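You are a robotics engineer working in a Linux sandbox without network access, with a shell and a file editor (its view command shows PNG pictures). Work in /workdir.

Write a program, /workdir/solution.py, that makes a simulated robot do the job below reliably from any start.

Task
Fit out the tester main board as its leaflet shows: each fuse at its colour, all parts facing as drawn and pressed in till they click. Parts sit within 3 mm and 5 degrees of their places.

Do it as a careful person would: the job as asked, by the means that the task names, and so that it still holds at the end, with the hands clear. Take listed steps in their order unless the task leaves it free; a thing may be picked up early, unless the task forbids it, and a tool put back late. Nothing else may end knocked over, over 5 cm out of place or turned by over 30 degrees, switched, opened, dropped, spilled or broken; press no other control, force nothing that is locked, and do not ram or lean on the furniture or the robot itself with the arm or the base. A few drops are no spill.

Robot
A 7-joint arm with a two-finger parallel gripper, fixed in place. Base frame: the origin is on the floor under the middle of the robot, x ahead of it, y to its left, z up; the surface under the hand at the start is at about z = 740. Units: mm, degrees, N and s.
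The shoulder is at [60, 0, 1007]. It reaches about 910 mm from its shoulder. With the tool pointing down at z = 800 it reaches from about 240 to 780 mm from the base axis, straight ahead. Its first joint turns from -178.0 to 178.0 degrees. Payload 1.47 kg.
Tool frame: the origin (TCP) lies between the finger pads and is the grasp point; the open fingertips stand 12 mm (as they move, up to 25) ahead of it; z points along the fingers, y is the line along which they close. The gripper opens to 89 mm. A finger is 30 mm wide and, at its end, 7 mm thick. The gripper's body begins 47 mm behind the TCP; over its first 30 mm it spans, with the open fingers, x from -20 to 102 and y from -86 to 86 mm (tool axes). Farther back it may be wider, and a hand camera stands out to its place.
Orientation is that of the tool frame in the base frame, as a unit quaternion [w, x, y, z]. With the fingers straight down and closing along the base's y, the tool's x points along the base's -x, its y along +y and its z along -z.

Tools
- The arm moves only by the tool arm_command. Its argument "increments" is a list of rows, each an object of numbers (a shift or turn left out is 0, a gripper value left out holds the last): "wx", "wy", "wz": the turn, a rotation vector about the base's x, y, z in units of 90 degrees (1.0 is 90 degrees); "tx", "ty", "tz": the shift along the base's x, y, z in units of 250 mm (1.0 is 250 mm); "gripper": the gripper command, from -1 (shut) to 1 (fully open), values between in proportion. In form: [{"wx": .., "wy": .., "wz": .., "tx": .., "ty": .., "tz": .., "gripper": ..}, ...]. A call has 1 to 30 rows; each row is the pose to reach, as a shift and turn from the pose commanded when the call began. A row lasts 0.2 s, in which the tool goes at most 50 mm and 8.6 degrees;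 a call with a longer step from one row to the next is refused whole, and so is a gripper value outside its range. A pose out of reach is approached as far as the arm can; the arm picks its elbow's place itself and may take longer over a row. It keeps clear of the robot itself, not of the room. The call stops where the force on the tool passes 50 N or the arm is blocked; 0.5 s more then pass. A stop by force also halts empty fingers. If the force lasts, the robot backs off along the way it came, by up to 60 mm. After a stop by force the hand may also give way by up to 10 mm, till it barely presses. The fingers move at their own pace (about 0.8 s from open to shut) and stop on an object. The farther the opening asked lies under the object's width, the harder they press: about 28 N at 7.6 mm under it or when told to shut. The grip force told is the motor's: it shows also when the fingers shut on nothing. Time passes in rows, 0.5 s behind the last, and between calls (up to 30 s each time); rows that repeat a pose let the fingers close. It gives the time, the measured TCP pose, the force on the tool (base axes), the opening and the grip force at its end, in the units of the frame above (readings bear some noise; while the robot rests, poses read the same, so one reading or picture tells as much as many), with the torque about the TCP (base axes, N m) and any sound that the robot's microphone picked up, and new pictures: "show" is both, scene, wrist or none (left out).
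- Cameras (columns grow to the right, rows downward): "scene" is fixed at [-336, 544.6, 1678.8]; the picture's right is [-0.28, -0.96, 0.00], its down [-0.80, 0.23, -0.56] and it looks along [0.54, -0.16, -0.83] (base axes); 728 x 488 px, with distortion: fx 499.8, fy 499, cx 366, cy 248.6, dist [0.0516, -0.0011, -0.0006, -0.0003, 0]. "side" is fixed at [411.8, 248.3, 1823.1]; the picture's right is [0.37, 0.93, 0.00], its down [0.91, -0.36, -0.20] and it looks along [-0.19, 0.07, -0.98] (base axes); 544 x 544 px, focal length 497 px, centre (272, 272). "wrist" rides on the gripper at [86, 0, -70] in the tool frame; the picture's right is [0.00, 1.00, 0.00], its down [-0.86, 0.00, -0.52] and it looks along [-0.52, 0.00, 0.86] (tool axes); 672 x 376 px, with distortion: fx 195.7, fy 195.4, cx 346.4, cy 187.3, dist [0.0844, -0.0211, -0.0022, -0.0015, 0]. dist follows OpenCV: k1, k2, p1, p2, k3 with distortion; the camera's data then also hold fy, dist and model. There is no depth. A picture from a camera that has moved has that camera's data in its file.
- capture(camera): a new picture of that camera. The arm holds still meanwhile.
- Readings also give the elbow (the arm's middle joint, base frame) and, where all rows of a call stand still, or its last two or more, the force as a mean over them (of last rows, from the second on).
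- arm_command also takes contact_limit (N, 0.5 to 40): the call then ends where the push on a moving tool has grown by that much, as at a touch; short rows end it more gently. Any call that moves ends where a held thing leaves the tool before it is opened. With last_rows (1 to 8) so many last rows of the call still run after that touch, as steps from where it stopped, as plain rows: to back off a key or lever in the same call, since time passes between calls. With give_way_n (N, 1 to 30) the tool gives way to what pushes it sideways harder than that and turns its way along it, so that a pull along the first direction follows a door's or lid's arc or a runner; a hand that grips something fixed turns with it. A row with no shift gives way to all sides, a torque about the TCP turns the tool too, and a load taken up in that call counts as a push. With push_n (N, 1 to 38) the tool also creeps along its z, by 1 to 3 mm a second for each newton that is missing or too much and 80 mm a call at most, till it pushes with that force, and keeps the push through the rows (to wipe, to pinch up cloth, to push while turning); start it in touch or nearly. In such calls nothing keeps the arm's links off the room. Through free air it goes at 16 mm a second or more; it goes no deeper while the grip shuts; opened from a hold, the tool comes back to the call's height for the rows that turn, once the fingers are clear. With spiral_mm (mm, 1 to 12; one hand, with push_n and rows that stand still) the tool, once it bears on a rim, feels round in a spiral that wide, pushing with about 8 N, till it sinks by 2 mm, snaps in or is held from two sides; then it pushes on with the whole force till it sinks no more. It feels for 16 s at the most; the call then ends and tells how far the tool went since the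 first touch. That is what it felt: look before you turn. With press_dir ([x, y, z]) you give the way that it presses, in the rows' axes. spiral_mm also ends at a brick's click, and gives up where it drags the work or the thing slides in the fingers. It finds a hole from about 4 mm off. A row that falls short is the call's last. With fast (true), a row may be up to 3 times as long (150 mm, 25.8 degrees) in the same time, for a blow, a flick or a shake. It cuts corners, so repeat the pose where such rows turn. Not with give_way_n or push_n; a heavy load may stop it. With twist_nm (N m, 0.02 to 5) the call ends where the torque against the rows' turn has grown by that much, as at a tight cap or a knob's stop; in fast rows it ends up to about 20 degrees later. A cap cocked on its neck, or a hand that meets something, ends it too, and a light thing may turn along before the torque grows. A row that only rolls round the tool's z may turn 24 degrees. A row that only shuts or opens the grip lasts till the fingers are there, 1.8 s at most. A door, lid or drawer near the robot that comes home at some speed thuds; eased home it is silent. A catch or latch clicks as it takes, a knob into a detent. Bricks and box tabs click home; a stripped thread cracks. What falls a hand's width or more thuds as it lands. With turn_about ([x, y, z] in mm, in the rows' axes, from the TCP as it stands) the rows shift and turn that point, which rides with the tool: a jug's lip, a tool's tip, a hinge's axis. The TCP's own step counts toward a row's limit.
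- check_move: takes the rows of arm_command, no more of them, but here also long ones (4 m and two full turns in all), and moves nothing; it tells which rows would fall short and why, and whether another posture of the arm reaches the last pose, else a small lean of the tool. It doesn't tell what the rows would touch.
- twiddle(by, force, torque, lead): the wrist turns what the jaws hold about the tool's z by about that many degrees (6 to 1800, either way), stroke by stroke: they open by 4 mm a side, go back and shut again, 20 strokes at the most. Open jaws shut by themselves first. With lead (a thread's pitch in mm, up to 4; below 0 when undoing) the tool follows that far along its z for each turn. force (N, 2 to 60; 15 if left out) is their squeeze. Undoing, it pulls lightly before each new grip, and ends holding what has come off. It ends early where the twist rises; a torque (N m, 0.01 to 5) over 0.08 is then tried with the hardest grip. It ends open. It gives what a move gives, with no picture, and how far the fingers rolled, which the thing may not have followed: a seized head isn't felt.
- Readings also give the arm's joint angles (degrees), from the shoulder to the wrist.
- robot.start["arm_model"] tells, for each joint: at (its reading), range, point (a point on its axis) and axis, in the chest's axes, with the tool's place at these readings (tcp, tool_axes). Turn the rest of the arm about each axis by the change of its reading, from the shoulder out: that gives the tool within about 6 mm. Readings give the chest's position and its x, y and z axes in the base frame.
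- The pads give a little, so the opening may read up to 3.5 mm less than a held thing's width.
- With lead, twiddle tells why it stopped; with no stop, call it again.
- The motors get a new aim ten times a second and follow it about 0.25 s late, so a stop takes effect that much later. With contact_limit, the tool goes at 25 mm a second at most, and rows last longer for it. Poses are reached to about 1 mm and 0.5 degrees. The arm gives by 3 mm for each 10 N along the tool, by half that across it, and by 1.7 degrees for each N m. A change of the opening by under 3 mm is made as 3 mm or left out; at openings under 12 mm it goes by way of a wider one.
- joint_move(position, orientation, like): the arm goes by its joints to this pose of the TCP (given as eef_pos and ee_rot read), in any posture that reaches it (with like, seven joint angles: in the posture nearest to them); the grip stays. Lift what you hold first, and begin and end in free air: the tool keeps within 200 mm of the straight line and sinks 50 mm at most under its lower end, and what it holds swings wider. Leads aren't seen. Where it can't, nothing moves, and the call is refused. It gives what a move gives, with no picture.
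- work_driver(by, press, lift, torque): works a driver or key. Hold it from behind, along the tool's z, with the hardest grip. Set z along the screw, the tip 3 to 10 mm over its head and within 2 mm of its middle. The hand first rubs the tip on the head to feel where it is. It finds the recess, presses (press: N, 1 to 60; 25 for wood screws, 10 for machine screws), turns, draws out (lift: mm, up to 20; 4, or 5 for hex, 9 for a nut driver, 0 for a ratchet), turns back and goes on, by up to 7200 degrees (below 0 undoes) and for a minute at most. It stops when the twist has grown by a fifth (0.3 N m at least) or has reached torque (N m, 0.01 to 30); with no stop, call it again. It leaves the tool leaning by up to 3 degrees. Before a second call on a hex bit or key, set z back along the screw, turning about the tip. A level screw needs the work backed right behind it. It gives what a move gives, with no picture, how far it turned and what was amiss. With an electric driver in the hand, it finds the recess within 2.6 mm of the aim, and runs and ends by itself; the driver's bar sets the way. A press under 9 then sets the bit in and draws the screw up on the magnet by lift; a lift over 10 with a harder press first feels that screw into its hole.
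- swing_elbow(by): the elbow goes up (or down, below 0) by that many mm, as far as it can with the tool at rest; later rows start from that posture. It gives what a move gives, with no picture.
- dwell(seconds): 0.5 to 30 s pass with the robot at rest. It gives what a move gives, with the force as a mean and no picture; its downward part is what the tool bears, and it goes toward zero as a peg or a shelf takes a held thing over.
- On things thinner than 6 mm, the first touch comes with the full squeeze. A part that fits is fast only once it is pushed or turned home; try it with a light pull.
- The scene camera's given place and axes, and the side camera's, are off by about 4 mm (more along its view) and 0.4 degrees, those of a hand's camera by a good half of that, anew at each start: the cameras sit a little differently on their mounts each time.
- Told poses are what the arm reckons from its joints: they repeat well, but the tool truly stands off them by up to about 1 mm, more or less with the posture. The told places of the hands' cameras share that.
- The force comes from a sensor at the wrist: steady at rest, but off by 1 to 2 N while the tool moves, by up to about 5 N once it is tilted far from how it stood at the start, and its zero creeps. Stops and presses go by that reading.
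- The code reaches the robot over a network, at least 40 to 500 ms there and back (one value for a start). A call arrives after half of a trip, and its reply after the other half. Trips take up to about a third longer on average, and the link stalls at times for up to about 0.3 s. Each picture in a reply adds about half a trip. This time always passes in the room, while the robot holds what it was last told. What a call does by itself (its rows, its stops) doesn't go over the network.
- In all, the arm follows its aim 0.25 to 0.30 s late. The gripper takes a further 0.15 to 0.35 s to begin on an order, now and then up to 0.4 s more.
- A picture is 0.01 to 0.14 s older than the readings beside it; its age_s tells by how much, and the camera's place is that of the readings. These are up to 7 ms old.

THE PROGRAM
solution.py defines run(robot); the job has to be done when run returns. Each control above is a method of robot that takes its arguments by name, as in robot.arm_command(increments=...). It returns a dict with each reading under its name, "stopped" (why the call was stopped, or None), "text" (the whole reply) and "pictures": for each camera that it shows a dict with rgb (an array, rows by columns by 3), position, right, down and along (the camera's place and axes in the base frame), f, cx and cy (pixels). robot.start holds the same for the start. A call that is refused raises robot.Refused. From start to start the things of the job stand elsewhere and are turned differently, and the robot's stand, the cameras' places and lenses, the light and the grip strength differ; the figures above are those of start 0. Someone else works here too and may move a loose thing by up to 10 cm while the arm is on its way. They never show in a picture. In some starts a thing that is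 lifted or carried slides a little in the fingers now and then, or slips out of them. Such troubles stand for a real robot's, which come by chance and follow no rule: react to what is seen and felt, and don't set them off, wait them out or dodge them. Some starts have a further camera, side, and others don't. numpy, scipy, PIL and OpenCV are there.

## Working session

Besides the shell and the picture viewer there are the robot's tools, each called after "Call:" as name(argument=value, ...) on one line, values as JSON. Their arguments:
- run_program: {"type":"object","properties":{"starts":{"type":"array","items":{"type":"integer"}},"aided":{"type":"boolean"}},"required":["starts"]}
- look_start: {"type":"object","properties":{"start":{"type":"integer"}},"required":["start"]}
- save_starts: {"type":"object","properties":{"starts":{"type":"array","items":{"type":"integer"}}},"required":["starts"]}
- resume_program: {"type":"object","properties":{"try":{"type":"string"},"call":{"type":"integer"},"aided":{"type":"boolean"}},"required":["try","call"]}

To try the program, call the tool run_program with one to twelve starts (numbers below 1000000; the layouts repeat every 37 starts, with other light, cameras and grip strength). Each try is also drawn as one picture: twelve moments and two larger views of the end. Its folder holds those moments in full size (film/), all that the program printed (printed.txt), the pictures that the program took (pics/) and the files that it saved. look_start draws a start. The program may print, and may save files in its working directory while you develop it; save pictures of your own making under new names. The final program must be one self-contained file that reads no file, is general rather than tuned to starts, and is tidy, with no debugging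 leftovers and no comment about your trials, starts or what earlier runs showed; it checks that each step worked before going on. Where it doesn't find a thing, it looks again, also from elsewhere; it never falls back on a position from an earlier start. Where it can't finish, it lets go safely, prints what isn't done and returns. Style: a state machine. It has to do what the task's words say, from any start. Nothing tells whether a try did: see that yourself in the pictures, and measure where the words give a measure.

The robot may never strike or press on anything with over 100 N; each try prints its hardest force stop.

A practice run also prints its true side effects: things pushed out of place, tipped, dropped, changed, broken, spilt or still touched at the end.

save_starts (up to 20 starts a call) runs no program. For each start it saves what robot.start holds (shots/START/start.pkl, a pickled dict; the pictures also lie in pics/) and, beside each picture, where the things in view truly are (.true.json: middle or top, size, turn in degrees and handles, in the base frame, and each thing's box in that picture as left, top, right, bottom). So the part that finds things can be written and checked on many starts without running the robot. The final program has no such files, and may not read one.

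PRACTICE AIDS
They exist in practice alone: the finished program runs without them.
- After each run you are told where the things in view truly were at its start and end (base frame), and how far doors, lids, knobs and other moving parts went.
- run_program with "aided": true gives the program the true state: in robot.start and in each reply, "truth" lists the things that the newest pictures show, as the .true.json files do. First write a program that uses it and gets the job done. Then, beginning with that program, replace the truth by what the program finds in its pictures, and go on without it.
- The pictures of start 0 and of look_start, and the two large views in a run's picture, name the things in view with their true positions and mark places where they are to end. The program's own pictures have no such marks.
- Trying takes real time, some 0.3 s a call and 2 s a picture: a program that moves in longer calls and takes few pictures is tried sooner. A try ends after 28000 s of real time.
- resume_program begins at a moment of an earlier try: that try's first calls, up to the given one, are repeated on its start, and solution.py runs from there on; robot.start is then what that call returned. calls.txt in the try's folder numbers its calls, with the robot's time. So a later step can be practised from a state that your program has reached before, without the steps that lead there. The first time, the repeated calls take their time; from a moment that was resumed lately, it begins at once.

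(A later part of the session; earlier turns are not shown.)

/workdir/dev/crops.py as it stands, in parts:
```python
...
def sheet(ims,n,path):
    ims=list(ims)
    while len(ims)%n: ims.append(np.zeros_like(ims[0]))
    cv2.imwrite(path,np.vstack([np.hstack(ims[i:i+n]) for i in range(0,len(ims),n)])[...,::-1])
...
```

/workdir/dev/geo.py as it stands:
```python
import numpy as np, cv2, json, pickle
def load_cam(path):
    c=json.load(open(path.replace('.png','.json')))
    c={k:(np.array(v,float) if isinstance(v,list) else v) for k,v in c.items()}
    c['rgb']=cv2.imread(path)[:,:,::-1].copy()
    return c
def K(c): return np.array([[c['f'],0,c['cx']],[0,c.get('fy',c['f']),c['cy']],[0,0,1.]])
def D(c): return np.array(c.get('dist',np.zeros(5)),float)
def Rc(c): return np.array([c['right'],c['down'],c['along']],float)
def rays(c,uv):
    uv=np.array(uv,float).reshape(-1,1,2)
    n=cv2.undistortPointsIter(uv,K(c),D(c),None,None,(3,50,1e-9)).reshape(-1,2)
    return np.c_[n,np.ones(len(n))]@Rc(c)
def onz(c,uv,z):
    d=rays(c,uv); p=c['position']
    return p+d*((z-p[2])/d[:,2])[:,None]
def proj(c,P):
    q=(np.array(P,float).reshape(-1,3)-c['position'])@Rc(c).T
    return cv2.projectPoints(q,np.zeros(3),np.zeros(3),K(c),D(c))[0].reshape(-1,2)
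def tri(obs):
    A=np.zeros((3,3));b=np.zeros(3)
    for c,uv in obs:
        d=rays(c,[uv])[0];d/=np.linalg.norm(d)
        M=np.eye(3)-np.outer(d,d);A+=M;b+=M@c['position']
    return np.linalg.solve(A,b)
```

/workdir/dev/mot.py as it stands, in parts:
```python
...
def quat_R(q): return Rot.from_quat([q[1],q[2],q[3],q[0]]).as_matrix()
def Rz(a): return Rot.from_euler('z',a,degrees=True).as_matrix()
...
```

View /tmp/a.png

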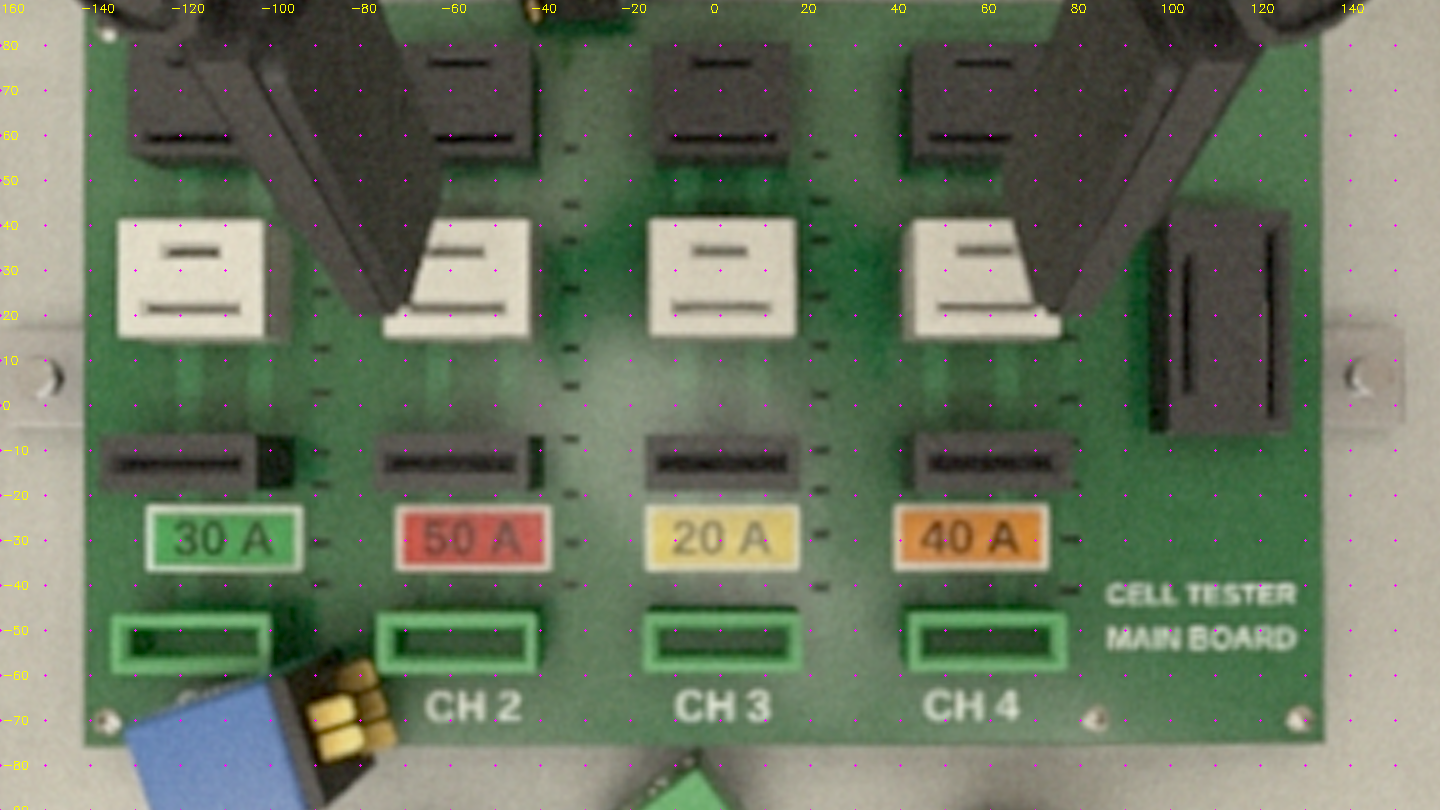

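```bash
mkdir -p /workdir/src; cd /workdir/dev; cat > core0.py <<'EOF'
"""dev fitter: boxes with free dimensions"""
import numpy as np, cv2, pickle, itertools
from scipy.spatial.transform import Rotation as Rot
from scipy.optimize import least_squares
from geo import load_cam
from mot import quat_R,Rz,Rx,Ry
def rv(w): return cv2.Rodrigues(np.array(w,float))[0]
class V:
    def __init__(s,pic):
        s.rgb=pic['rgb'].astype(np.float32); s.pic=pic
        U,_,W=np.linalg.svd(np.array([pic['right'],pic['down'],pic['along']]).T); s.R0=U@W; s.p0=np.array(pic['position'],float)
        s.f=np.array([pic['f'],pic.get('fy',pic['f'])]); s.c=np.array([pic['cx'],pic['cy']]); s.d=np.array(pic.get('dist',np.zeros(5)))
        s.set(np.zeros(6))
    def set(s,m,e=np.zeros(6)):
        s.p=s.p0+s.R0@m[:3]+e[:3]; s.R=rv(np.radians(e[3:]))@s.R0@rv(np.radians(m[3:]))
    def proj(s,P):
        q=(P-s.p)@s.R; z=np.maximum(q[:,2],1); x=np.clip(q[:,0]/z,-2,2); y=np.clip(q[:,1]/z,-2,2); r=np.minimum(x*x+y*y,3.5)
        k=1+r*(s.d[0]+r*s.d[1])
        return np.c_[x*k+2*s.d[2]*x*y+s.d[3]*(r+2*x*x),y*k+s.d[2]*(r+2*y*y)+2*s.d[3]*x*y]*s.f+s.c
def cast(B,o,d):
    inv=1/np.where(np.abs(d)<1e-9,1e-9,d)
    a=(B[None,:,0::2]-o)*inv[:,None]; b=(B[None,:,1::2]-o)*inv[:,None]
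    n=np.minimum(a,b); t0=n.max(2); t1=np.maximum(a,b).min(2)
    t=np.where((t0<=t1)&(t0>0),t0,np.inf); i=t.argmin(1); k=np.arange(len(d))
    return t[k,i],np.where(np.isfinite(t[k,i]),i,-1),n[k,i].argmax(1)
def samples(B,step=1.5,skip=()):
    out=[]
    for i,b in enumerate(B):
        if i in skip: continue
        sz=b[1::2]-b[0::2]
        for ax in range(3):
            if sz[ax]<3: continue
            n=max(1,int((sz[ax]-2)/step)); o=[a for a in range(3) if a!=ax]
            for c in itertools.product((0,1),repeat=2):
                if any(sz[a]<.2 and cc==0 for a,cc in zip(o,c)): continue
                for t in (np.arange(n)+.5)/n:
                    f=np.zeros(3); f[o]=c; f[ax]=(1+t*(sz[ax]-2))/sz[ax]; out.append((i,ax,*f))
    out=np.array(out); return out[:,0].astype(int),out[:,1].astype(int),out[:,2:]
def pts(B,S): return B[S[0]][:,0::2]*(1-S[2])+B[S[0]][:,1::2]*S[2]
def fingers_mask(v,w=88.8):
    m=np.zeros(v.rgb.shape[:2],np.uint8)
    cv2.fillPoly(m,[np.array([[0,376],[90,370],[160,295],[195,270],[240,212],[275,212],[283,255],[265,300],[235,335],[460,335],[430,290],[412,250],[420,212],[455,212],[500,270],[545,300],[620,370],[672,376]])],1)
    return m
def measure(v,B,S,R,t,rad,mask=True,minmag=6):
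    P=pts(B,S); o=R.T@(v.p-t); T=np.eye(3)[S[1]]; d=P-o; dist=np.linalg.norm(d,axis=1); d/=dist[:,None]
    side=np.cross(d,T); ln=np.linalg.norm(side,axis=1); side/=ln[:,None]+1e-9
    ta,ia,fa=cast(B,o,P+side*.3-o); tb,ib,fb=cast(B,o,P-side*.3-o)
    ok=(ln>.25)&((ia==S[0])|(ib==S[0]))&((ia!=ib)|(fa!=fb))&(np.minimum(ta,tb)>1-2.5/dist)
    W=P@R.T+t; uv=v.proj(W); tt=v.proj(W+T@R.T)-uv; tt/=np.linalg.norm(tt,axis=1)[:,None]+1e-9; n=tt[:,::-1]*[1,-1]
    h,w=v.rgb.shape[:2]; ok&=(uv>6).all(1)&(uv<[w-7,h-7]).all(1)&((W-v.p)@v.R[:,2]>20)
    if mask: ok[ok]&=fingers_mask(v)[uv[ok,1].astype(int),uv[ok,0].astype(int)]==0
    i=np.flatnonzero(ok)
    if len(i)==0: return i,np.zeros((0,2)),np.zeros((0,2)),np.zeros(0),uv[i]
    s=np.arange(-rad-1,rad+1.01,.5)
    pr=0
    for a in (-1,0,1):
        g=(uv[i,None]+n[i,None]*s[None,:,None]+tt[i,None]*a).astype(np.float32)
        pr=pr+cv2.remap(v.rgb,g[...,0],g[...,1],cv2.INTER_CUBIC)/3
    g=np.linalg.norm(pr[:,2:]-pr[:,:-2],axis=2); s=s[1:-1]
    pk=(g[:,1:-1]>=g[:,:-2])&(g[:,1:-1]>=g[:,2:])
    j=(pk*g[:,1:-1]*np.exp(-.5*(s[1:-1]/rad*1.5)**2)).argmax(1)+1; k=np.arange(len(i))
    a,b,c=g[k,j-1],g[k,j],g[k,j+1]; off=s[j]+.25*(a-c)/np.minimum(a-2*b+c,-1e-6)
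    good=pk.any(1)&(b>minmag)
    return i[good],(uv[i]+n[i]*off[:,None])[good],n[i][good],np.minimum(b[good]/25,1),uv[i]
def overlay(v,B,S,R,t,box=None,k=3):
    i,q,n,w,uv=measure(v,B,S,R,t,2)
    im=cv2.resize((255*(v.rgb/255)**.7).astype(np.uint8),None,fx=k,fy=k,interpolation=cv2.INTER_CUBIC)
    for p in uv: cv2.circle(im,tuple(np.round(((p+.5)*k-.5)*16).astype(int)),10,(255,0,255),-1,cv2.LINE_AA,4)
    return im
EOF
cat > fitboard.py <<'EOF'
from core0 import *
from crops import sheet
np.set_printoptions(precision=2,suppress=True,linewidth=160)
G=dict(W=280,H=168,x0=-108,pitch=56,ly=-36,lw=35,lh=15,ty=-58,tw=33.5,td=12.5,th=10,twi=28,tdi=7,fy=-19,fw=33,fd=12,fh=14,fsw=28,fsd=3,
 ry=21,rw=31,rd=25,rh=12,rs1=-6,rs2=6,rw1=20,rw2=12,rsd=2,my=60,mw=28,md=24,mh=9,ms1=-8,ms2=8,mw1=22,mw2=13,msd=2,cx=112,cy=11,cw=25,cd=47,ch=9,cs1=-8.5,cs2=8.5,cl1=30,cl2=40,csd=2)
def board(g):
    B=[]
    def box(x,y,w,d,z0,z1): B.append([x-w/2,x+w/2,y-d/2,y+d/2,z0,z1])
    box(0,0,g['W'],g['H'],-.1,0)
    for i in range(4):
        x=g['x0']+i*g['pitch']
        box(x,g['ly'],g['lw'],g['lh'],0,.05)
        box(x,g['ty'],g['tw'],g['td'],0,g['th']); box(x,g['ty'],g['twi'],g['tdi'],g['th'],g['th']+.05)
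        box(x,g['fy'],g['fw'],g['fd'],0,g['fh']); box(x,g['fy'],g['fsw'],g['fsd'],g['fh'],g['fh']+.05)
        for k in 'rm':
            box(x,g[k+'y'],g[k+'w'],g[k+'d'],0,g[k+'h'])
            for j in '12': box(x,g[k+'y']+g[k+'s'+j],g[k+'w'+j],g[k+'sd'],g[k+'h'],g[k+'h']+.05)
    box(g['cx'],g['cy'],g['cw'],g['cd'],0,g['ch'])
    for j in '12': box(g['cx']+g['cs'+j],g['cy'],g['csd'],g['cl'+j],g['ch'],g['ch']+.05)
    return np.array(B)
log=pickle.load(open('../runs/007_start11/log.pkl','rb'))
Vs=[V(e['pic']) for e in log[:10]]
keys=list(G); g0=np.array([G[k] for k in keys],float)
S=samples(board(G),3)
# initial mount and pose from clicks
clk=[(1,(1135-672,210),(3,'ry','rh')),(3,(273,587-376),(3,'ry','rh')),(1,(1155-672,332),(3,'ty','th')),(3,(264,706-376),(3,'ty','th')),(1,(903-672,291),(0,'ly',0)),(1,(1141-672,292),(3,'ly',0)),(1,(907-672,210),(0,'ry','rh')),
(0,(217,222),(0,'ry','rh')),(0,(349,221),(3,'ry','rh')),(0,(216,269),(0,'ly',0)),(0,(351,267),(3,'ly',0)),(5,(1043-672,685-376),(2,'ry','rh')),(5,(956-672,684-376),(2,'ly',0)),(5,(1028-672,538-376),(0,'ry','rh')),
(8,(279,1043-752),(3,'ry','rh')),(8,(367,1046-752),(3,'ly',0)),(9,(958-672,1042-752),(3,'ry','rh')),(9,(1163-672,1046-752),(0,'ry','rh')),(9,(967-672,981-752),(3,'ly',0))]
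def pose(x): return Rz(x[3]),x[:3]
def r0(x):
    R,t=pose(x); o=[]
    for i,uv,(c,y,h) in clk:
        Vs[i].set(x[4:10]); o.append(Vs[i].proj((R@[G['x0']+c*G['pitch'],G[y],G.get(h,0)]+t)[None])[0]-[671-uv[0],375-uv[1]])
    return np.r_[np.ravel(o),x[4:7]*.2,x[7:]*2]
r=least_squares(r0,np.r_[279,479,754,-45,np.zeros(6)]); print(r.x,np.abs(r.fun).mean())
x=np.r_[r.x,g0,np.zeros(6*len(Vs))]; ng=len(g0)
def un(x):
    for i,v in enumerate(Vs): v.set(x[4:10],x[10+ng+6*i:16+ng+6*i])
    return board(dict(zip(keys,x[10:10+ng]))),*pose(x)
for rad in (4,3,2.5,2,1.5,1.5,1.5):
    B,R,t=un(x); M=[measure(v,B,S,R,t,rad) for v in Vs]
    def res(x):
        B,R,t=un(x); W=pts(B,S)@R.T+t
        return np.concatenate([((v.proj(W[m[0]])-m[1])*m[2]).sum(1)*m[3] for v,m in zip(Vs,M)]+[(x[10:10+ng]-g0)*(.3 if rad>3 else .03),x[10+ng:]*np.tile([1,1,1,5,5,5],len(Vs))*.6])
    r=least_squares(res,x,loss='cauchy',f_scale=rad/4,max_nfev=8); x=r.x
    print(rad,x[:10],np.median(np.abs(r.fun)))
print({k:round(float(a),2) for k,a in zip(keys,x[10:])}); print(x[10+ng:].reshape(-1,6))
for e in log[:10]:
    R_=quat_R(e['q']); print(e['p']+R_@[85.5,0,-70.35]-e['pic']['position'])
B,R,t=un(x); sheet([overlay(Vs[i],B,S,R,t,k=3)[::-1,::-1][350:,400:1800] for i in (1,8)],1,'/tmp/a.png')
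EOF
time python3 fitboard.py
```

```text
[257.56 497.87 748.61 -45.    -0.74  -0.4   -5.45   0.19   0.04   0.15] 0.8693874837548062
4 [258.95 499.1  750.37 -45.2   -0.72  -0.68  -5.31   0.09   0.03   0.22] 0.3005723110257015
3 [258.99 498.95 752.61 -45.19  -0.67   0.04  -6.7    0.06   0.01   0.19] 0.22614790136182994
2.5 [258.81 498.9  753.19 -45.18  -0.67   0.35  -7.3    0.08   0.02   0.19] 0.20668557878385269
2 [258.77 498.85 753.63 -45.19  -0.65   0.58  -7.69   0.09   0.03   0.21] 0.18522349175351246
1.5 [258.74 498.8  753.87 -45.19  -0.69   0.71  -7.98   0.09   0.04   0.22] 0.16558558767597276
1.5 [258.69 498.78 754.15 -45.19  -0.71   0.85  -8.33   0.09   0.05   0.23] 0.16141178411350354
1.5 [258.7  498.77 754.2  -45.2   -0.69   0.86  -8.33   0.09   0.04   0.23] 0.1599422724800177
{'W': 278.74, 'H': 167.06, 'x0': -107.88, 'pitch': 55.9, 'ly': -36.79, 'lw': 34.83, 'lh': 14.79, 'ty': -58.88, 'tw': 29.81, 'td': 12.5, 'th': 7.85, 'twi': 29.83, 'tdi': 7.76, 'fy': -20.42, 'fw': 31.96, 'fd': 13.36, 'fh': 14.69, 'fsw': 27.0, 'fsd': 2.9, 'ry': 19.05, 'rw': 30.3, 'rd': 24.41, 'rh': 10.75, 'rs1': -6.43, 'rs2': 5.45, 'rw1': 19.82, 'rw2': 12.02, 'rsd': 2.2, 'my': 57.94, 'mw': 30.03, 'md': 23.94, 'mh': 8.48, 'ms1': -8.48, 'ms2': 7.38, 'mw1': 21.85, 'mw2': 13.0, 'msd': 1.96, 'cx': 110.92, 'cy': 10.1, 'cw': 22.4, 'cd': 47.89, 'ch': 8.63, 'cs1': -7.87, 'cs2': 8.38, 'cl1': 29.95, 'cl2': 40.03, 'csd': 1.71}
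[[ 0.26  0.81  0.58 -0.22  0.13 -0.01]
 [-0.08 -0.02  0.46 -0.07 -0.06  0.01]
 [ 0.02  0.09 -0.25  0.14 -0.21 -0.02]
 [-0.14 -0.19 -0.05 -0.11  0.02  0.01]
 [ 0.07 -0.07 -0.69  0.07 -0.22 -0.01]
 [ 0.66 -0.11  0.16  0.04  0.05  0.03]
 [-0.16  0.15 -0.07  0.04 -0.04  0.04]
 [ 0.13  0.16  0.01  0.04 -0.11  0.01]
 [-0.21 -0.   -0.02  0.08 -0.06  0.  ]
 [-0.25 -0.7  -0.11  0.18 -0.17 -0.03]]
[ 0.15 -0.69 -0.07]
[ 0.15 -0.49 -0.17]
[ 0.11 -0.53  0.01]
[ 0.31 -0.23  0.18]
[ 0.24 -0.34  0.19]
[ 0.1  -0.57 -0.07]
[ 0.06 -0.44  0.09]
[ 0.27 -0.51 -0.15]
[ 0.37 -0.58 -0.23]
[-0.04 -1.09  0.03]
real	0m28.250s
user	0m32.705s
sys	0m0.826s
```

View /tmp/a.png

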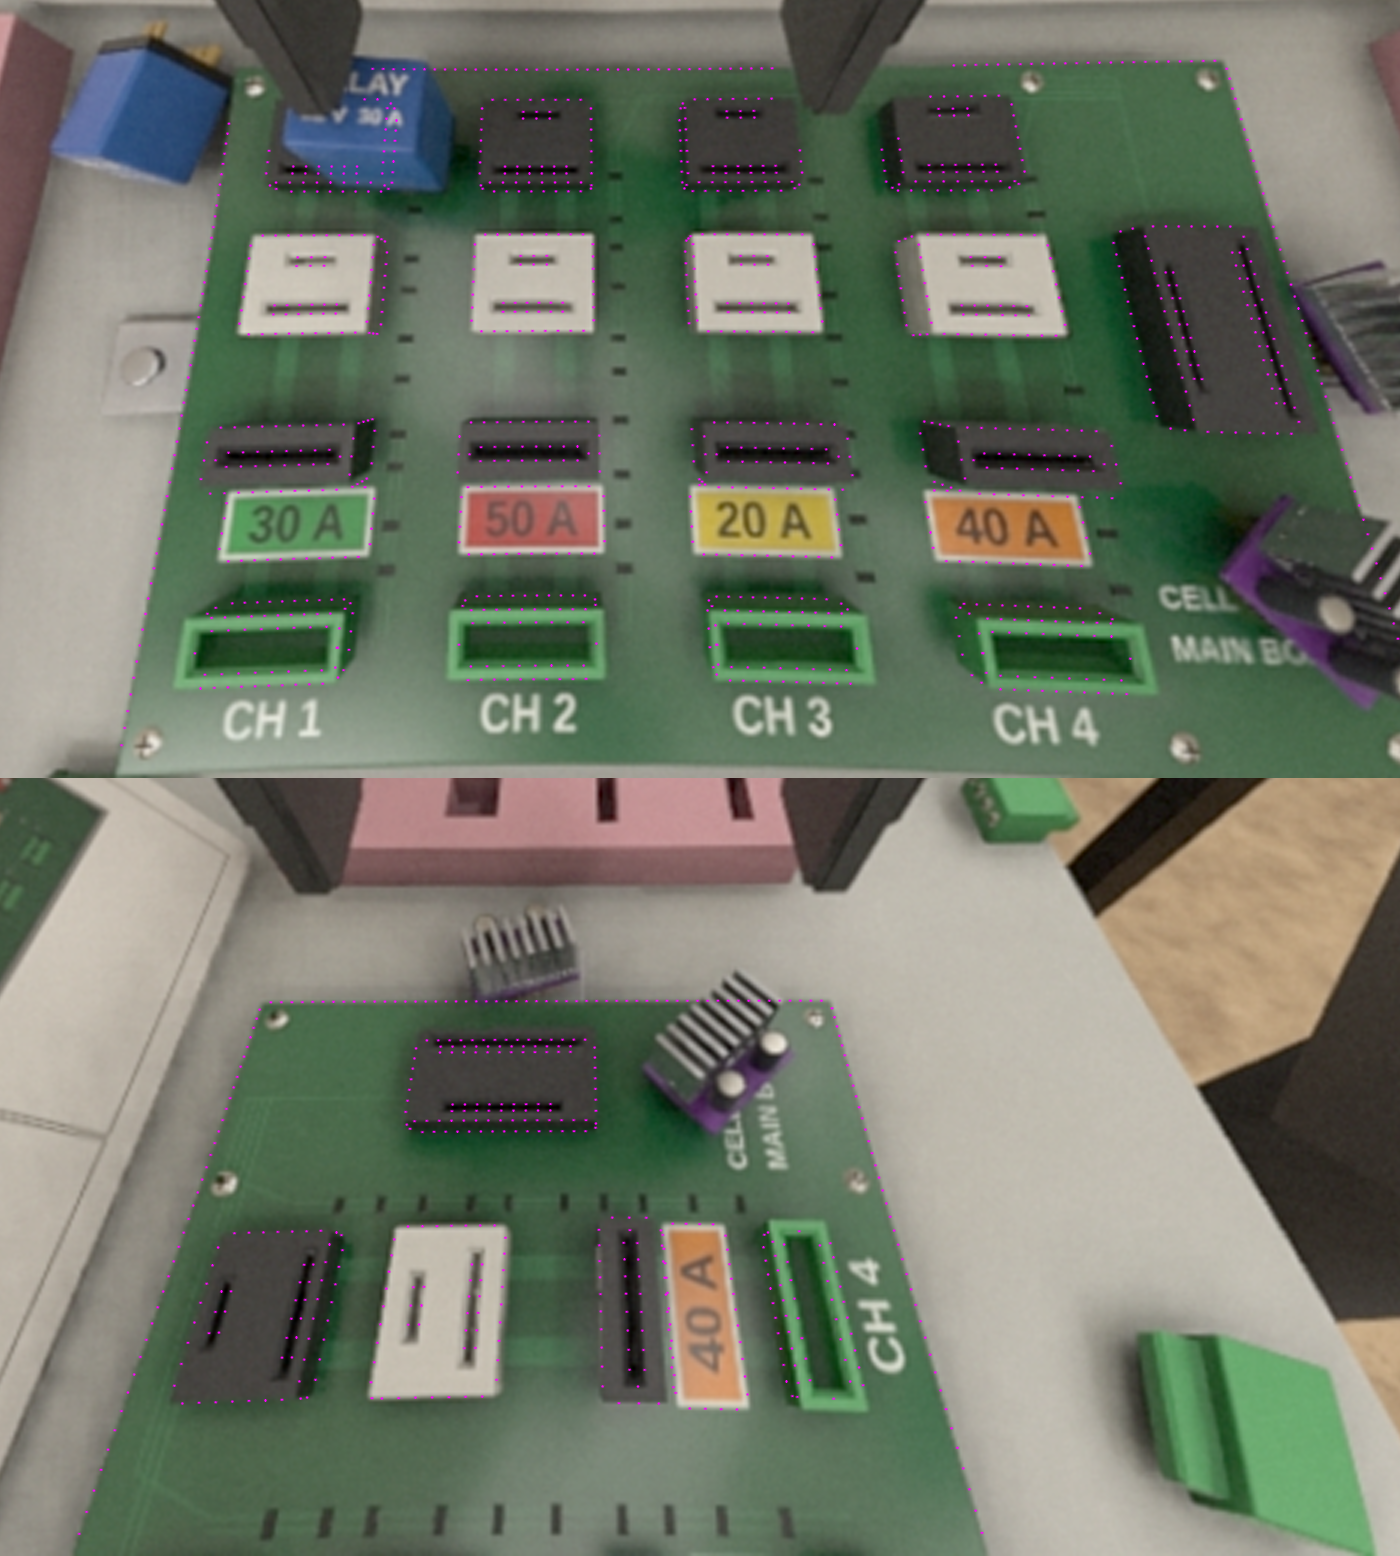

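```bash
cd /workdir/dev; cat > fitparts.py <<'EOF'
from core0 import *
from crops import sheet,crop
import glob,sys
np.set_printoptions(precision=2,suppress=True,linewidth=160)
def bx(x,y,w,d,z0,z1): return [x-w/2,x+w/2,y-d/2,y+d/2,z0,z1]
def relay(g): return np.array([bx(0,0,g['w'],g['d'],0,g['b']),bx(0,0,g['w2'],g['d2'],g['b'],g['h'])]+[bx(i*g['p'],g['y1'],g['pw'],g['pt'],-g['L'],0) for i in (-1,0,1)]+[bx(i*g['p2'],g['y2'],g['pw'],g['pt'],-g['L'],0) for i in (-.5,.5)])
def term(g): return np.array([bx(0,0,g['w'],g['d'],0,g['h']),bx(0,g['ty'],g['tw'],g['td'],-g['L'],0)])
def fuse(g): return np.array([bx(0,0,g['w'],g['d'],0,g['b']),bx(0,0,g['w2'],g['d2'],g['b'],g['h'])]+[bx(i*g['p'],0,g['pw'],g['pt'],-g['L'],0) for i in (-.5,.5)])
def mod(g): return np.array([bx(0,0,g['w'],g['d'],0,g['b'])]+[bx((i-3.5)*g['p'],g['fy'],g['ft'],g['fd'],g['b'],g['h']) for i in range(8)]+[bx(i*g['cx'],g['cy'],g['cw'],g['cw'],g['ch']-.1,g['ch']) for i in (-1,1)])
f=sorted(glob.glob('../runs/005_start0/pics/*wrist.png'))[1:]
Vs=[V(load_cam(x)) for x in f]
items=[(mod,dict(w=32,d=24,b=1.6,p=4.2,fy=-4,ft=1.3,fd=14,h=20,cx=8,cy=7.5,cw=6,ch=14),Rz(120),[226,291,754],6),
(relay,dict(w=28,d=22,b=3.5,w2=27.5,d2=21.5,h=32,p=6.6,p2=6.4,y1=-6,y2=6,pw=5,pt=1.2,L=10),Rz(-46)@Rx(90),[114,381,751],11),
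(term,dict(w=31,d=15,h=20,ty=0,tw=28.5,td=7,L=8),Rz(172)@Rx(90),[177,355,747],6),
(fuse,dict(w=28.5,d=8,b=18.5,w2=29,d2=9,h=21.5,p=16,pw=8,pt=1,L=12.5),Rz(160)@Rx(87),[20,424,744],4.5)]
# start mount from the centres
m=np.zeros(6)
ims=[]
G0=[np.array(list(it[1].values()),float) for it in items]; S=[samples(it[0](it[1]),1.2) for it in items]
off=np.cumsum([6]+[6+len(g) for g in G0])
x=np.concatenate([m]+[np.r_[np.zeros(6),g] for g in G0]+[np.zeros(6*24)])
x[:3]=[float(a) for a in sys.argv[1:4]]
def un(x):
    for i,v in enumerate(Vs): v.set(x[:6],x[off[-1]+6*i:off[-1]+6*i+6])
    o=[]
    for k,it in enumerate(items):
        y=x[off[k]:off[k+1]]; R=rv(np.radians(y[3:6]))@it[2]
        o.append((it[0](dict(zip(it[1],y[6:]))),R,np.array(it[3])+y[:3]-R[:,2]*it[4]))
    return o
for rad in (7,6,5,4,3,2.5,2,1.5,1.5) if len(sys.argv)>4 else ():
    o=un(x); M=[measure(v,o[i//6][0],S[i//6],*o[i//6][1:],rad) for i,v in enumerate(Vs)]
    def res(x):
        o=un(x); W=[pts(B,s)@R.T+t for (B,R,t),s in zip(o,S)]
        return np.concatenate([((v.proj(W[i//6][m[0]])-m[1])*m[2]).sum(1)*m[3] for i,(v,m) in enumerate(zip(Vs,M))]+[(x[off[k]+6:off[k+1]]-G0[k])*(3 if rad>4 else .2) for k in range(4)]+[x[off[-1]:]*np.tile([1,1,1,5,5,5],24)*(3 if rad>4 else .6),x[3:6]*3]+[x[off[k]:off[k]+3]*1.5 for k in range(4)])
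    r=least_squares(res,x,loss='cauchy',f_scale=rad/4,max_nfev=4); x=r.x
    print(rad,x[:6],np.median(np.abs(r.fun)))
o=un(x)
for k,it in enumerate(items): print(x[off[k]:off[k]+6],{a:round(float(b),2) for a,b in zip(it[1],x[off[k]+6:])})
print(x[off[-1]:].reshape(-1,6).std(0))
for i,v in enumerate(Vs):
    if i%2: continue
    B,R,t=o[i//6]; im=overlay(v,B,S[i//6],R,t,k=3); c=(v.proj(np.array(items[i//6][3],float)[None])[0]*3).astype(int)
    im=np.pad(im,((170,170),(170,170),(0,0))); ims.append(im[c[1]:c[1]+340,c[0]:c[0]+340][::-1,::-1])
sheet(ims,4,'/tmp/a.png')
EOF
time python3 fitparts.py 0 0 0
```

```text
[0. 0. 0. 0. 0. 0.] {'w': 32.0, 'd': 24.0, 'b': 1.6, 'p': 4.2, 'fy': -4.0, 'ft': 1.3, 'fd': 14.0, 'h': 20.0, 'cx': 8.0, 'cy': 7.5, 'cw': 6.0, 'ch': 14.0}
[0. 0. 0. 0. 0. 0.] {'w': 28.0, 'd': 22.0, 'b': 3.5, 'w2': 27.5, 'd2': 21.5, 'h': 32.0, 'p': 6.6, 'p2': 6.4, 'y1': -6.0, 'y2': 6.0, 'pw': 5.0, 'pt': 1.2, 'L': 10.0}
[0. 0. 0. 0. 0. 0.] {'w': 31.0, 'd': 15.0, 'h': 20.0, 'ty': 0.0, 'tw': 28.5, 'td': 7.0, 'L': 8.0}
[0. 0. 0. 0. 0. 0.] {'w': 28.5, 'd': 8.0, 'b': 18.5, 'w2': 29.0, 'd2': 9.0, 'h': 21.5, 'p': 16.0, 'pw': 8.0, 'pt': 1.0, 'L': 12.5}
[0. 0. 0. 0. 0. 0.]
real	0m1.733s
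user	0m1.193s
sys	0m0.359s
```

View /tmp/a.png

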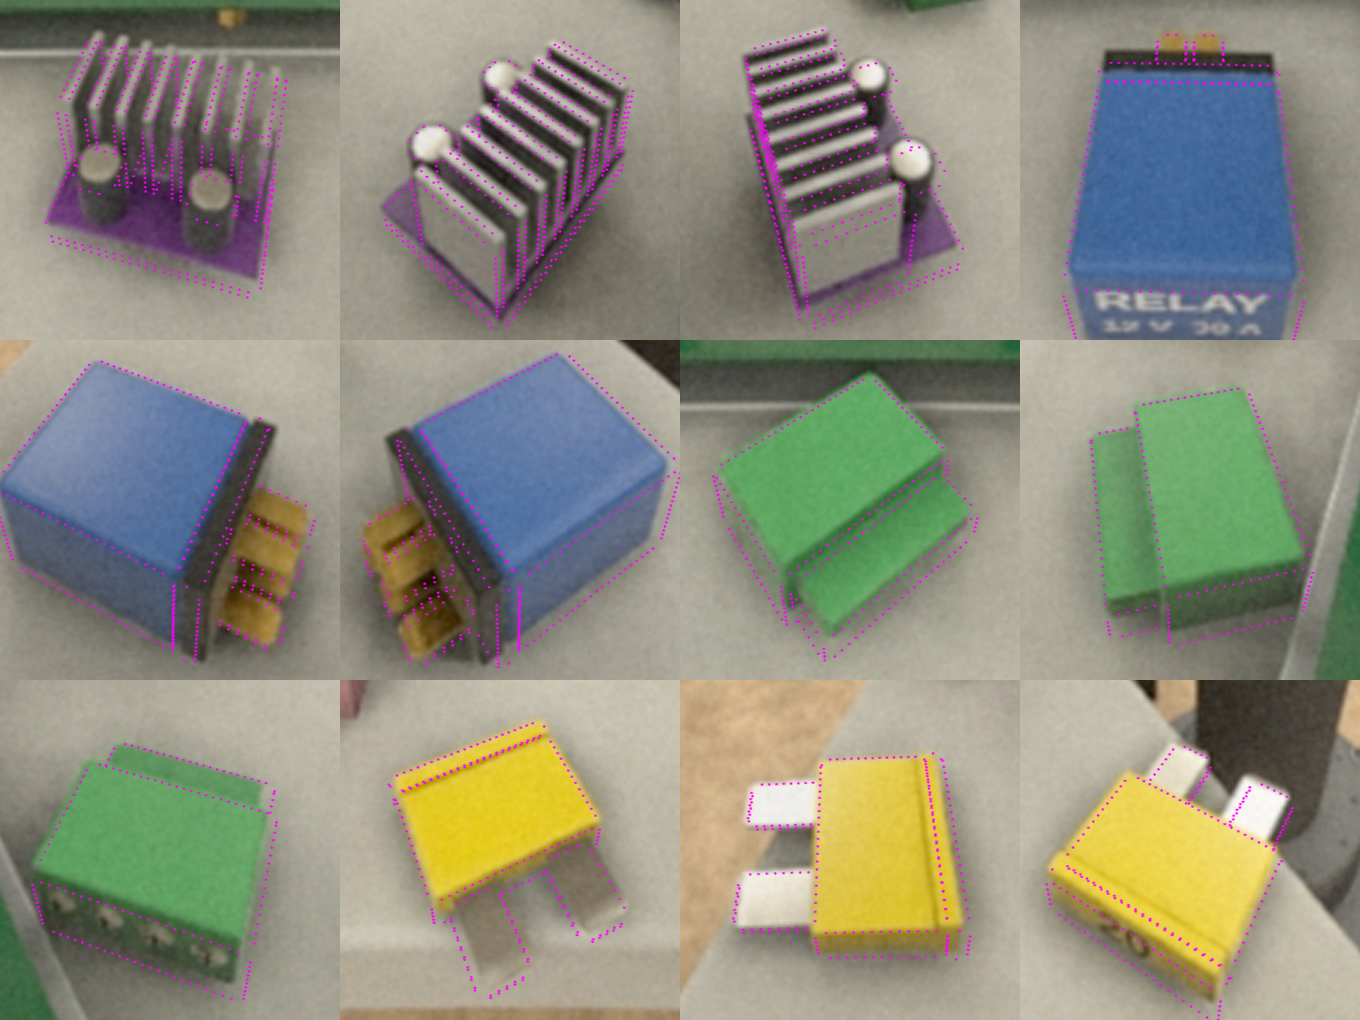

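```bash
cd /workdir/dev; time python3 fitparts.py 0 0 0 go
```

```text
7 [-0.11  0.49 -1.62  0.36 -0.18  0.2 ] 0.9352363317793861
6 [-0.28  0.25 -1.6   0.39 -0.07  0.15] 0.5342259333631438
5 [-0.35 -0.03 -2.23  0.17 -0.02  0.14] 0.34786712256305724
4 [-0.67 -1.3  -0.59 -0.31  0.12  0.17] 0.27849077343344725
3 [-0.67 -1.3  -0.59 -0.31  0.12  0.17] 0.26473243252702233
2.5 [-0.67 -1.3  -0.59 -0.31  0.12  0.17] 0.25560663598588257
2 [-0.67 -1.3  -0.59 -0.31  0.12  0.17] 0.24679620542819583
1.5 [-0.67 -1.3  -0.59 -0.31  0.12  0.17] 0.23729400320499394
1.5 [-0.67 -1.3  -0.59 -0.31  0.12  0.17] 0.23729400320499394
[ 0.2   0.02  0.55 -0.48  0.86  0.24] {'w': 30.3, 'd': 23.0, 'b': -0.23, 'p': 4.1, 'fy': -4.39, 'ft': 0.0, 'fd': 14.46, 'h': 16.57, 'cx': 7.88, 'cy': 7.33, 'cw': 5.28, 'ch': 11.7}
[ 1.07  0.17 -0.24  0.32 -0.23 -0.18] {'w': 26.96, 'd': 21.31, 'b': 4.03, 'w2': 26.61, 'd2': 21.28, 'h': 33.29, 'p': 6.61, 'p2': 5.17, 'y1': -5.51, 'y2': 6.15, 'pw': 5.51, 'pt': 0.02, 'L': 8.0}
[ 0.26 -0.03  0.48  0.91 -0.05 -0.34] {'w': 29.98, 'd': 14.14, 'h': 19.23, 'ty': 0.54, 'tw': 26.57, 'td': 4.16, 'L': 8.0}
[ 0.26 -0.29  1.34  0.6  -0.78  0.4 ] {'w': 28.3, 'd': 5.6, 'b': 17.77, 'w2': 27.98, 'd2': 7.04, 'h': 20.8, 'p': 15.53, 'pw': 8.14, 'pt': -0.24, 'L': 12.27}
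[0.64 0.71 0.43 0.62 0.46 0.28]
real	0m16.464s
user	0m18.258s
sys	0m0.511s
```

View /tmp/a.png

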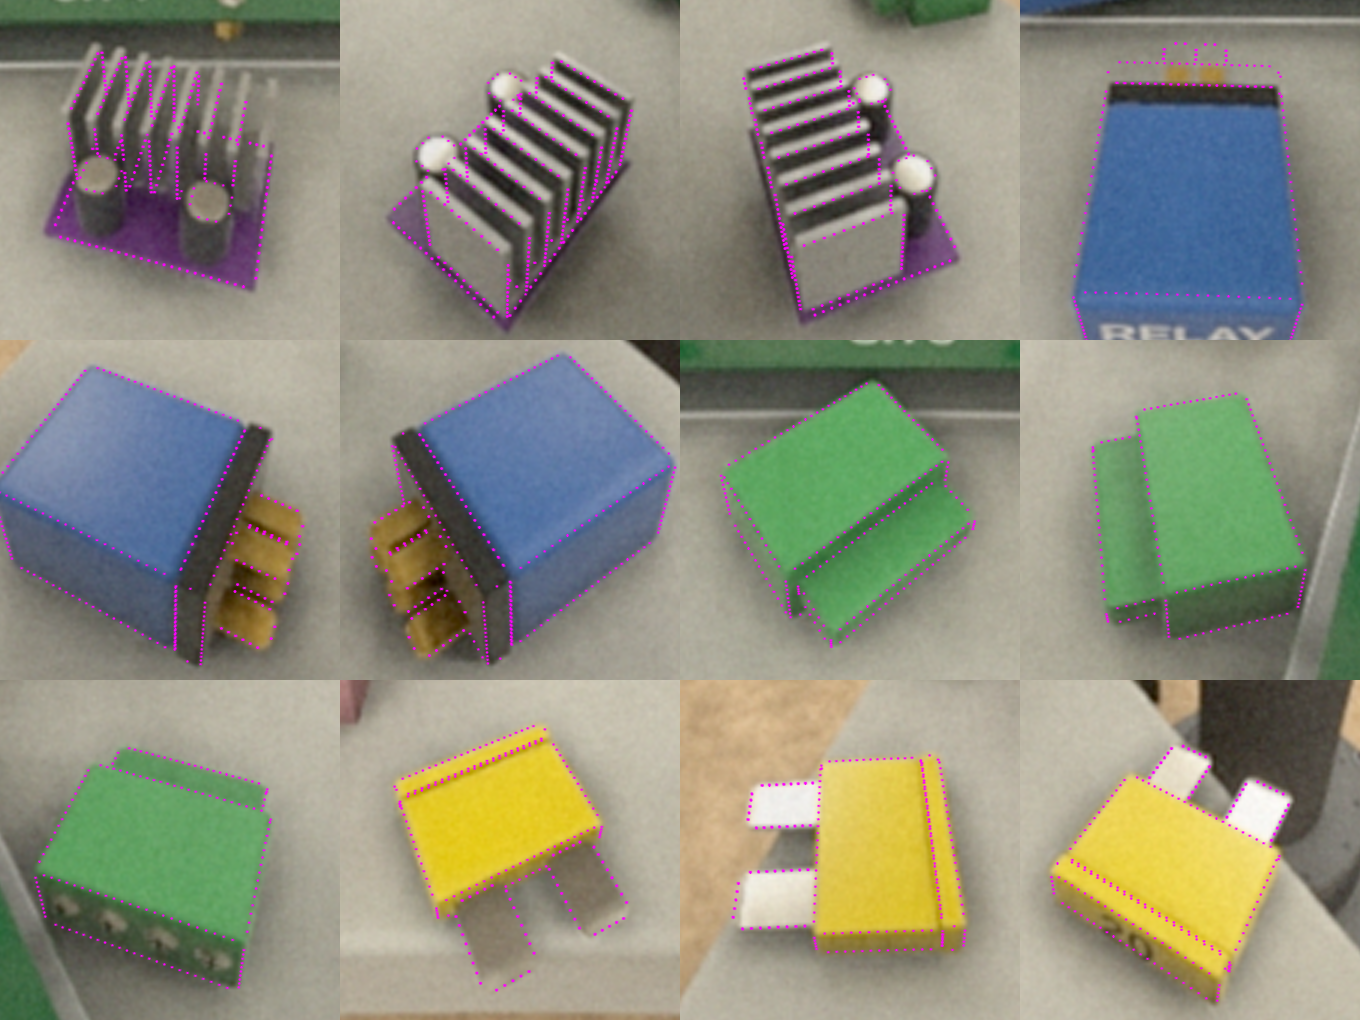

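```bash
cd /workdir/dev; cat >> core0.py <<'EOF'
def gn(res,x,scale,nd,it=3):
    """IRLS Gauss-Newton; the last nd residuals are priors"""
    for _ in range(it):
        r=res(x); J=np.stack([(res(x+np.eye(len(x))[i]*1e-3)-r)/1e-3 for i in range(len(x))],1)
        dx=np.zeros(len(x))
        for _ in range(5):
            w=1/(1+((r+J@dx)/scale)**2); w[len(r)-nd:]=1
            dx=-np.linalg.solve(J.T@(J*w[:,None])+1e-6*np.eye(len(x)),J.T@(w*r))
        x=x+dx
    return x,np.median(np.abs(res(x)))
EOF
python3 - <<'EOF'
s=open('fitboard.py').read()
a=s.index('log=pickle'); 
s=s[:a]+'''
G.update({'W':279,'H':167.5,'x0':-108,'pitch':56,'ly':-36.8,'lw':34.8,'lh':14.8,'ty':-59,'tw':35,'td':12.8,'th':8,'twi':29.5,'tdi':7.5,'fy':-20.2,'fw':32,'fd':13,'fh':14.5,'fsw':27,'fsd':2.9,'ry':19,'rw':30.3,'rd':24.4,'rh':10.7,'my':58,'mw':30,'md':24,'mh':8.5,'cx':111,'cy':10,'cw':22.4,'cd':48,'ch':8.5})
keys=list(G); g0=np.array([G[k] for k in keys],float); ng=len(g0)
S=samples(board(G),3)
log=pickle.load(open('../runs/007_start11/log.pkl','rb'))
sets=[([V(e['pic']) for e in log[:10]],np.array([258.7,498.77,754.2,-45.2,-0.69,0.86,-8.33,0.09,0.04,0.23])),
([V(load_cam(f'../runs/004_start0/pics/{n:03d}_wrist.png')) for n in (1,14,15,16,18,19,20)],np.array([257,427.5,754,-45,0,0,-2,0,0,0.]))]
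if __name__=='__main__':
  for Vs,x0 in sets:
    x=np.r_[x0,g0,np.zeros(6*len(Vs))]
    def un(x):
        for i,v in enumerate(Vs): v.set(x[4:10],x[10+ng+6*i:16+ng+6*i])
        return board(dict(zip(keys,x[10:10+ng]))),Rz(x[3]),x[:3]
    for rad in (5,4,3,2.5,2,1.5,1.5)[3*(len(Vs)>8):]:
        B,R,t=un(x); M=[measure(v,B,S,R,t,rad) for v in Vs]
        def res(x):
            B,R,t=un(x); W=pts(B,S)@R.T+t
            return np.concatenate([((v.proj(W[m[0]])-m[1])*m[2]).sum(1)*m[3] for v,m in zip(Vs,M)]+[(x[10:10+ng]-g0)*(30 if rad>2.2 else .1),x[10+ng:]*np.tile([1,1,1,4,4,4],len(Vs))*2,[(x[2]-754)*3]])
        x,e=gn(res,x,rad/4,ng+6*len(Vs)+1,1)
    print(x[:10],e)
    print({k:round(float(a),2) for k,a in zip(keys,x[10:])}); print(x[10+ng:].reshape(-1,6).std(0))
'''
open('fitboard.py','w').write(s)
EOF
python3 fitboard.py
```

```text
[258.49 498.67 753.94 -45.14  -0.67   0.64  -8.23   0.08   0.05   0.16] 0.16985761672582375
{'W': 278.84, 'H': 167.1, 'x0': -107.91, 'pitch': 55.91, 'ly': -36.77, 'lw': 34.86, 'lh': 14.81, 'ty': -58.44, 'tw': 32.93, 'td': 12.49, 'th': 9.09, 'twi': 28.7, 'tdi': 7.77, 'fy': -20.3, 'fw': 31.97, 'fd': 13.01, 'fh': 14.8, 'fsw': 26.99, 'fsd': 2.98, 'ry': 19.08, 'rw': 30.32, 'rd': 24.43, 'rh': 10.75, 'rs1': -6.43, 'rs2': 5.46, 'rw1': 20.0, 'rw2': 12.0, 'rsd': 2.2, 'my': 58.02, 'mw': 30.04, 'md': 24.01, 'mh': 8.47, 'ms1': -8.5, 'ms2': 7.36, 'mw1': 21.99, 'mw2': 13.0, 'msd': 1.95, 'cx': 110.99, 'cy': 10.14, 'cw': 22.45, 'cd': 47.89, 'ch': 8.6, 'cs1': -8.5, 'cs2': 8.5, 'cl1': 30.0, 'cl2': 40.0, 'csd': 2.0}
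[0.15 0.14 0.23 0.06 0.06 0.02]
[258.73 427.25 754.07 -45.01  -0.42  -0.18  -1.87  -0.19  -0.12   0.06] 0.1422293926953696
{'W': 278.73, 'H': 167.16, 'x0': -107.83, 'pitch': 55.92, 'ly': -36.82, 'lw': 34.97, 'lh': 14.96, 'ty': -57.83, 'tw': 33.22, 'td': 12.32, 'th': 10.64, 'twi': 26.85, 'tdi': 6.7, 'fy': -19.9, 'fw': 32.04, 'fd': 11.94, 'fh': 14.71, 'fsw': 26.99, 'fsd': 3.44, 'ry': 19.13, 'rw': 30.42, 'rd': 24.47, 'rh': 10.8, 'rs1': -6.65, 'rs2': 5.31, 'rw1': 20.0, 'rw2': 12.0, 'rsd': 2.12, 'my': 57.94, 'mw': 30.07, 'md': 23.94, 'mh': 8.58, 'ms1': -8.6, 'ms2': 7.39, 'mw1': 22.0, 'mw2': 13.0, 'msd': 1.88, 'cx': 110.88, 'cy': 10.06, 'cw': 22.12, 'cd': 47.87, 'ch': 8.68, 'cs1': -8.23, 'cs2': 8.94, 'cl1': 30.0, 'cl2': 40.01, 'csd': 0.79}
[0.18 0.04 0.15 0.06 0.04 0.03]
```

```bash
cd /workdir/dev; python3 - <<'EOF'
s=open('fitparts.py').read()
s=s.replace("x[:3]=[float(a) for a in sys.argv[1:4]]","M0=np.array([-0.42,-0.18,-1.87,-0.19,-0.12,0.06]);x[:6]=M0")
s=s.replace("dict(w=32,d=24,b=1.6,p=4.2,fy=-4,ft=1.3,fd=14,h=20,cx=8,cy=7.5,cw=6,ch=14),Rz(120),[226,291,754],6)","dict(w=32,d=24,b=1.6,p=4.2,fy=-4.2,ft=1.3,fd=14.5,h=19,cx=8,cy=7.5,cw=6,ch=14),Rz(120),[226,291,754],5)")
s=s.replace("h=32,p=6.6,p2=6.4,y1=-6,y2=6,pw=5,pt=1.2,L=10),Rz(-46)@Rx(90),[114,381,751],11)","h=33.5,p=6.6,p2=6.4,y1=-6,y2=6,pw=5,pt=1.2,L=8.5),Rz(-46)@Rx(90),[114,381,751],12.5)").replace("td=7,L=8","td=5.5,L=8").replace("w=28.5,d=8,","w=28.5,d=7,")
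a=s.index("for rad in"); b=s.index("o=un(x)\nfor k")
s=s[:a]+'''for rad in (4,3,3,2.5,2,1.5,1.5):
    o=un(x); M=[measure(v,o[i//6][0],S[i//6],*o[i//6][1:],rad) for i,v in enumerate(Vs)]
    def res(x):
        o=un(x); W=[pts(B,s)@R.T+t for (B,R,t),s in zip(o,S)]
        return np.concatenate([((v.proj(W[i//6][m[0]])-m[1])*m[2]).sum(1)*m[3] for i,(v,m) in enumerate(zip(Vs,M))]+[(x[off[k]+6:off[k+1]]-G0[k])*(8 if rad>2.7 else 1) for k in range(4)]+[x[off[-1]:]*np.tile([1,1,1,10,10,10],24)*(10 if rad>2.7 else 3),(x[:6]-M0)*[3,3,3,30,30,30]])
    x,e=gn(res,x,rad/4,sum(map(len,G0))+144+6,1)
    print(rad,x[:6],e)
'''+s[b:]
open('fitparts.py','w').write(s)
EOF
python3 fitparts.py
```

```text
4 [-0.33 -0.77 -2.61 -0.16 -0.1   0.08] 0.34906517009683047
3 [-0.31 -0.82 -2.69 -0.16 -0.1   0.09] 0.26486962499201144
3 [-0.3  -0.84 -2.71 -0.16 -0.1   0.08] 0.2639873174564487
2.5 [-0.28 -0.46 -2.21 -0.19 -0.11  0.07] 0.21000649096846472
2 [-0.28 -0.45 -2.21 -0.19 -0.11  0.07] 0.1968290382329947
1.5 [-0.27 -0.46 -2.21 -0.18 -0.11  0.07] 0.1825376614867717
1.5 [-0.27 -0.46 -2.22 -0.18 -0.11  0.07] 0.1805518247868729
[ 0.25 -0.22  1.64  0.11 -0.08  0.21] {'w': 31.88, 'd': 22.96, 'b': 0.22, 'p': 4.07, 'fy': -4.52, 'ft': 1.49, 'fd': 14.0, 'h': 17.21, 'cx': 7.93, 'cy': 7.1, 'cw': 5.31, 'ch': 11.44}
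[ 0.74  0.24 -0.37  0.27 -0.06 -0.22] {'w': 27.37, 'd': 21.67, 'b': 4.11, 'w2': 27.07, 'd2': 21.5, 'h': 33.69, 'p': 6.52, 'p2': 6.05, 'y1': -5.56, 'y2': 6.47, 'pw': 4.77, 'pt': 0.07, 'L': 8.07}
[ 0.4  -0.    0.49  0.75 -0.33 -0.36] {'w': 30.46, 'd': 14.28, 'h': 19.58, 'ty': 0.09, 'tw': 27.31, 'td': 4.74, 'L': 8.17}
[ 0.53 -0.55  0.19 -0.47  0.    0.3 ] {'w': 28.9, 'd': 6.13, 'b': 18.21, 'w2': 28.89, 'd2': 8.32, 'h': 21.29, 'p': 15.93, 'pw': 8.27, 'pt': 0.04, 'L': 12.56}
[0.11 0.13 0.13 0.   0.   0.  ]
```

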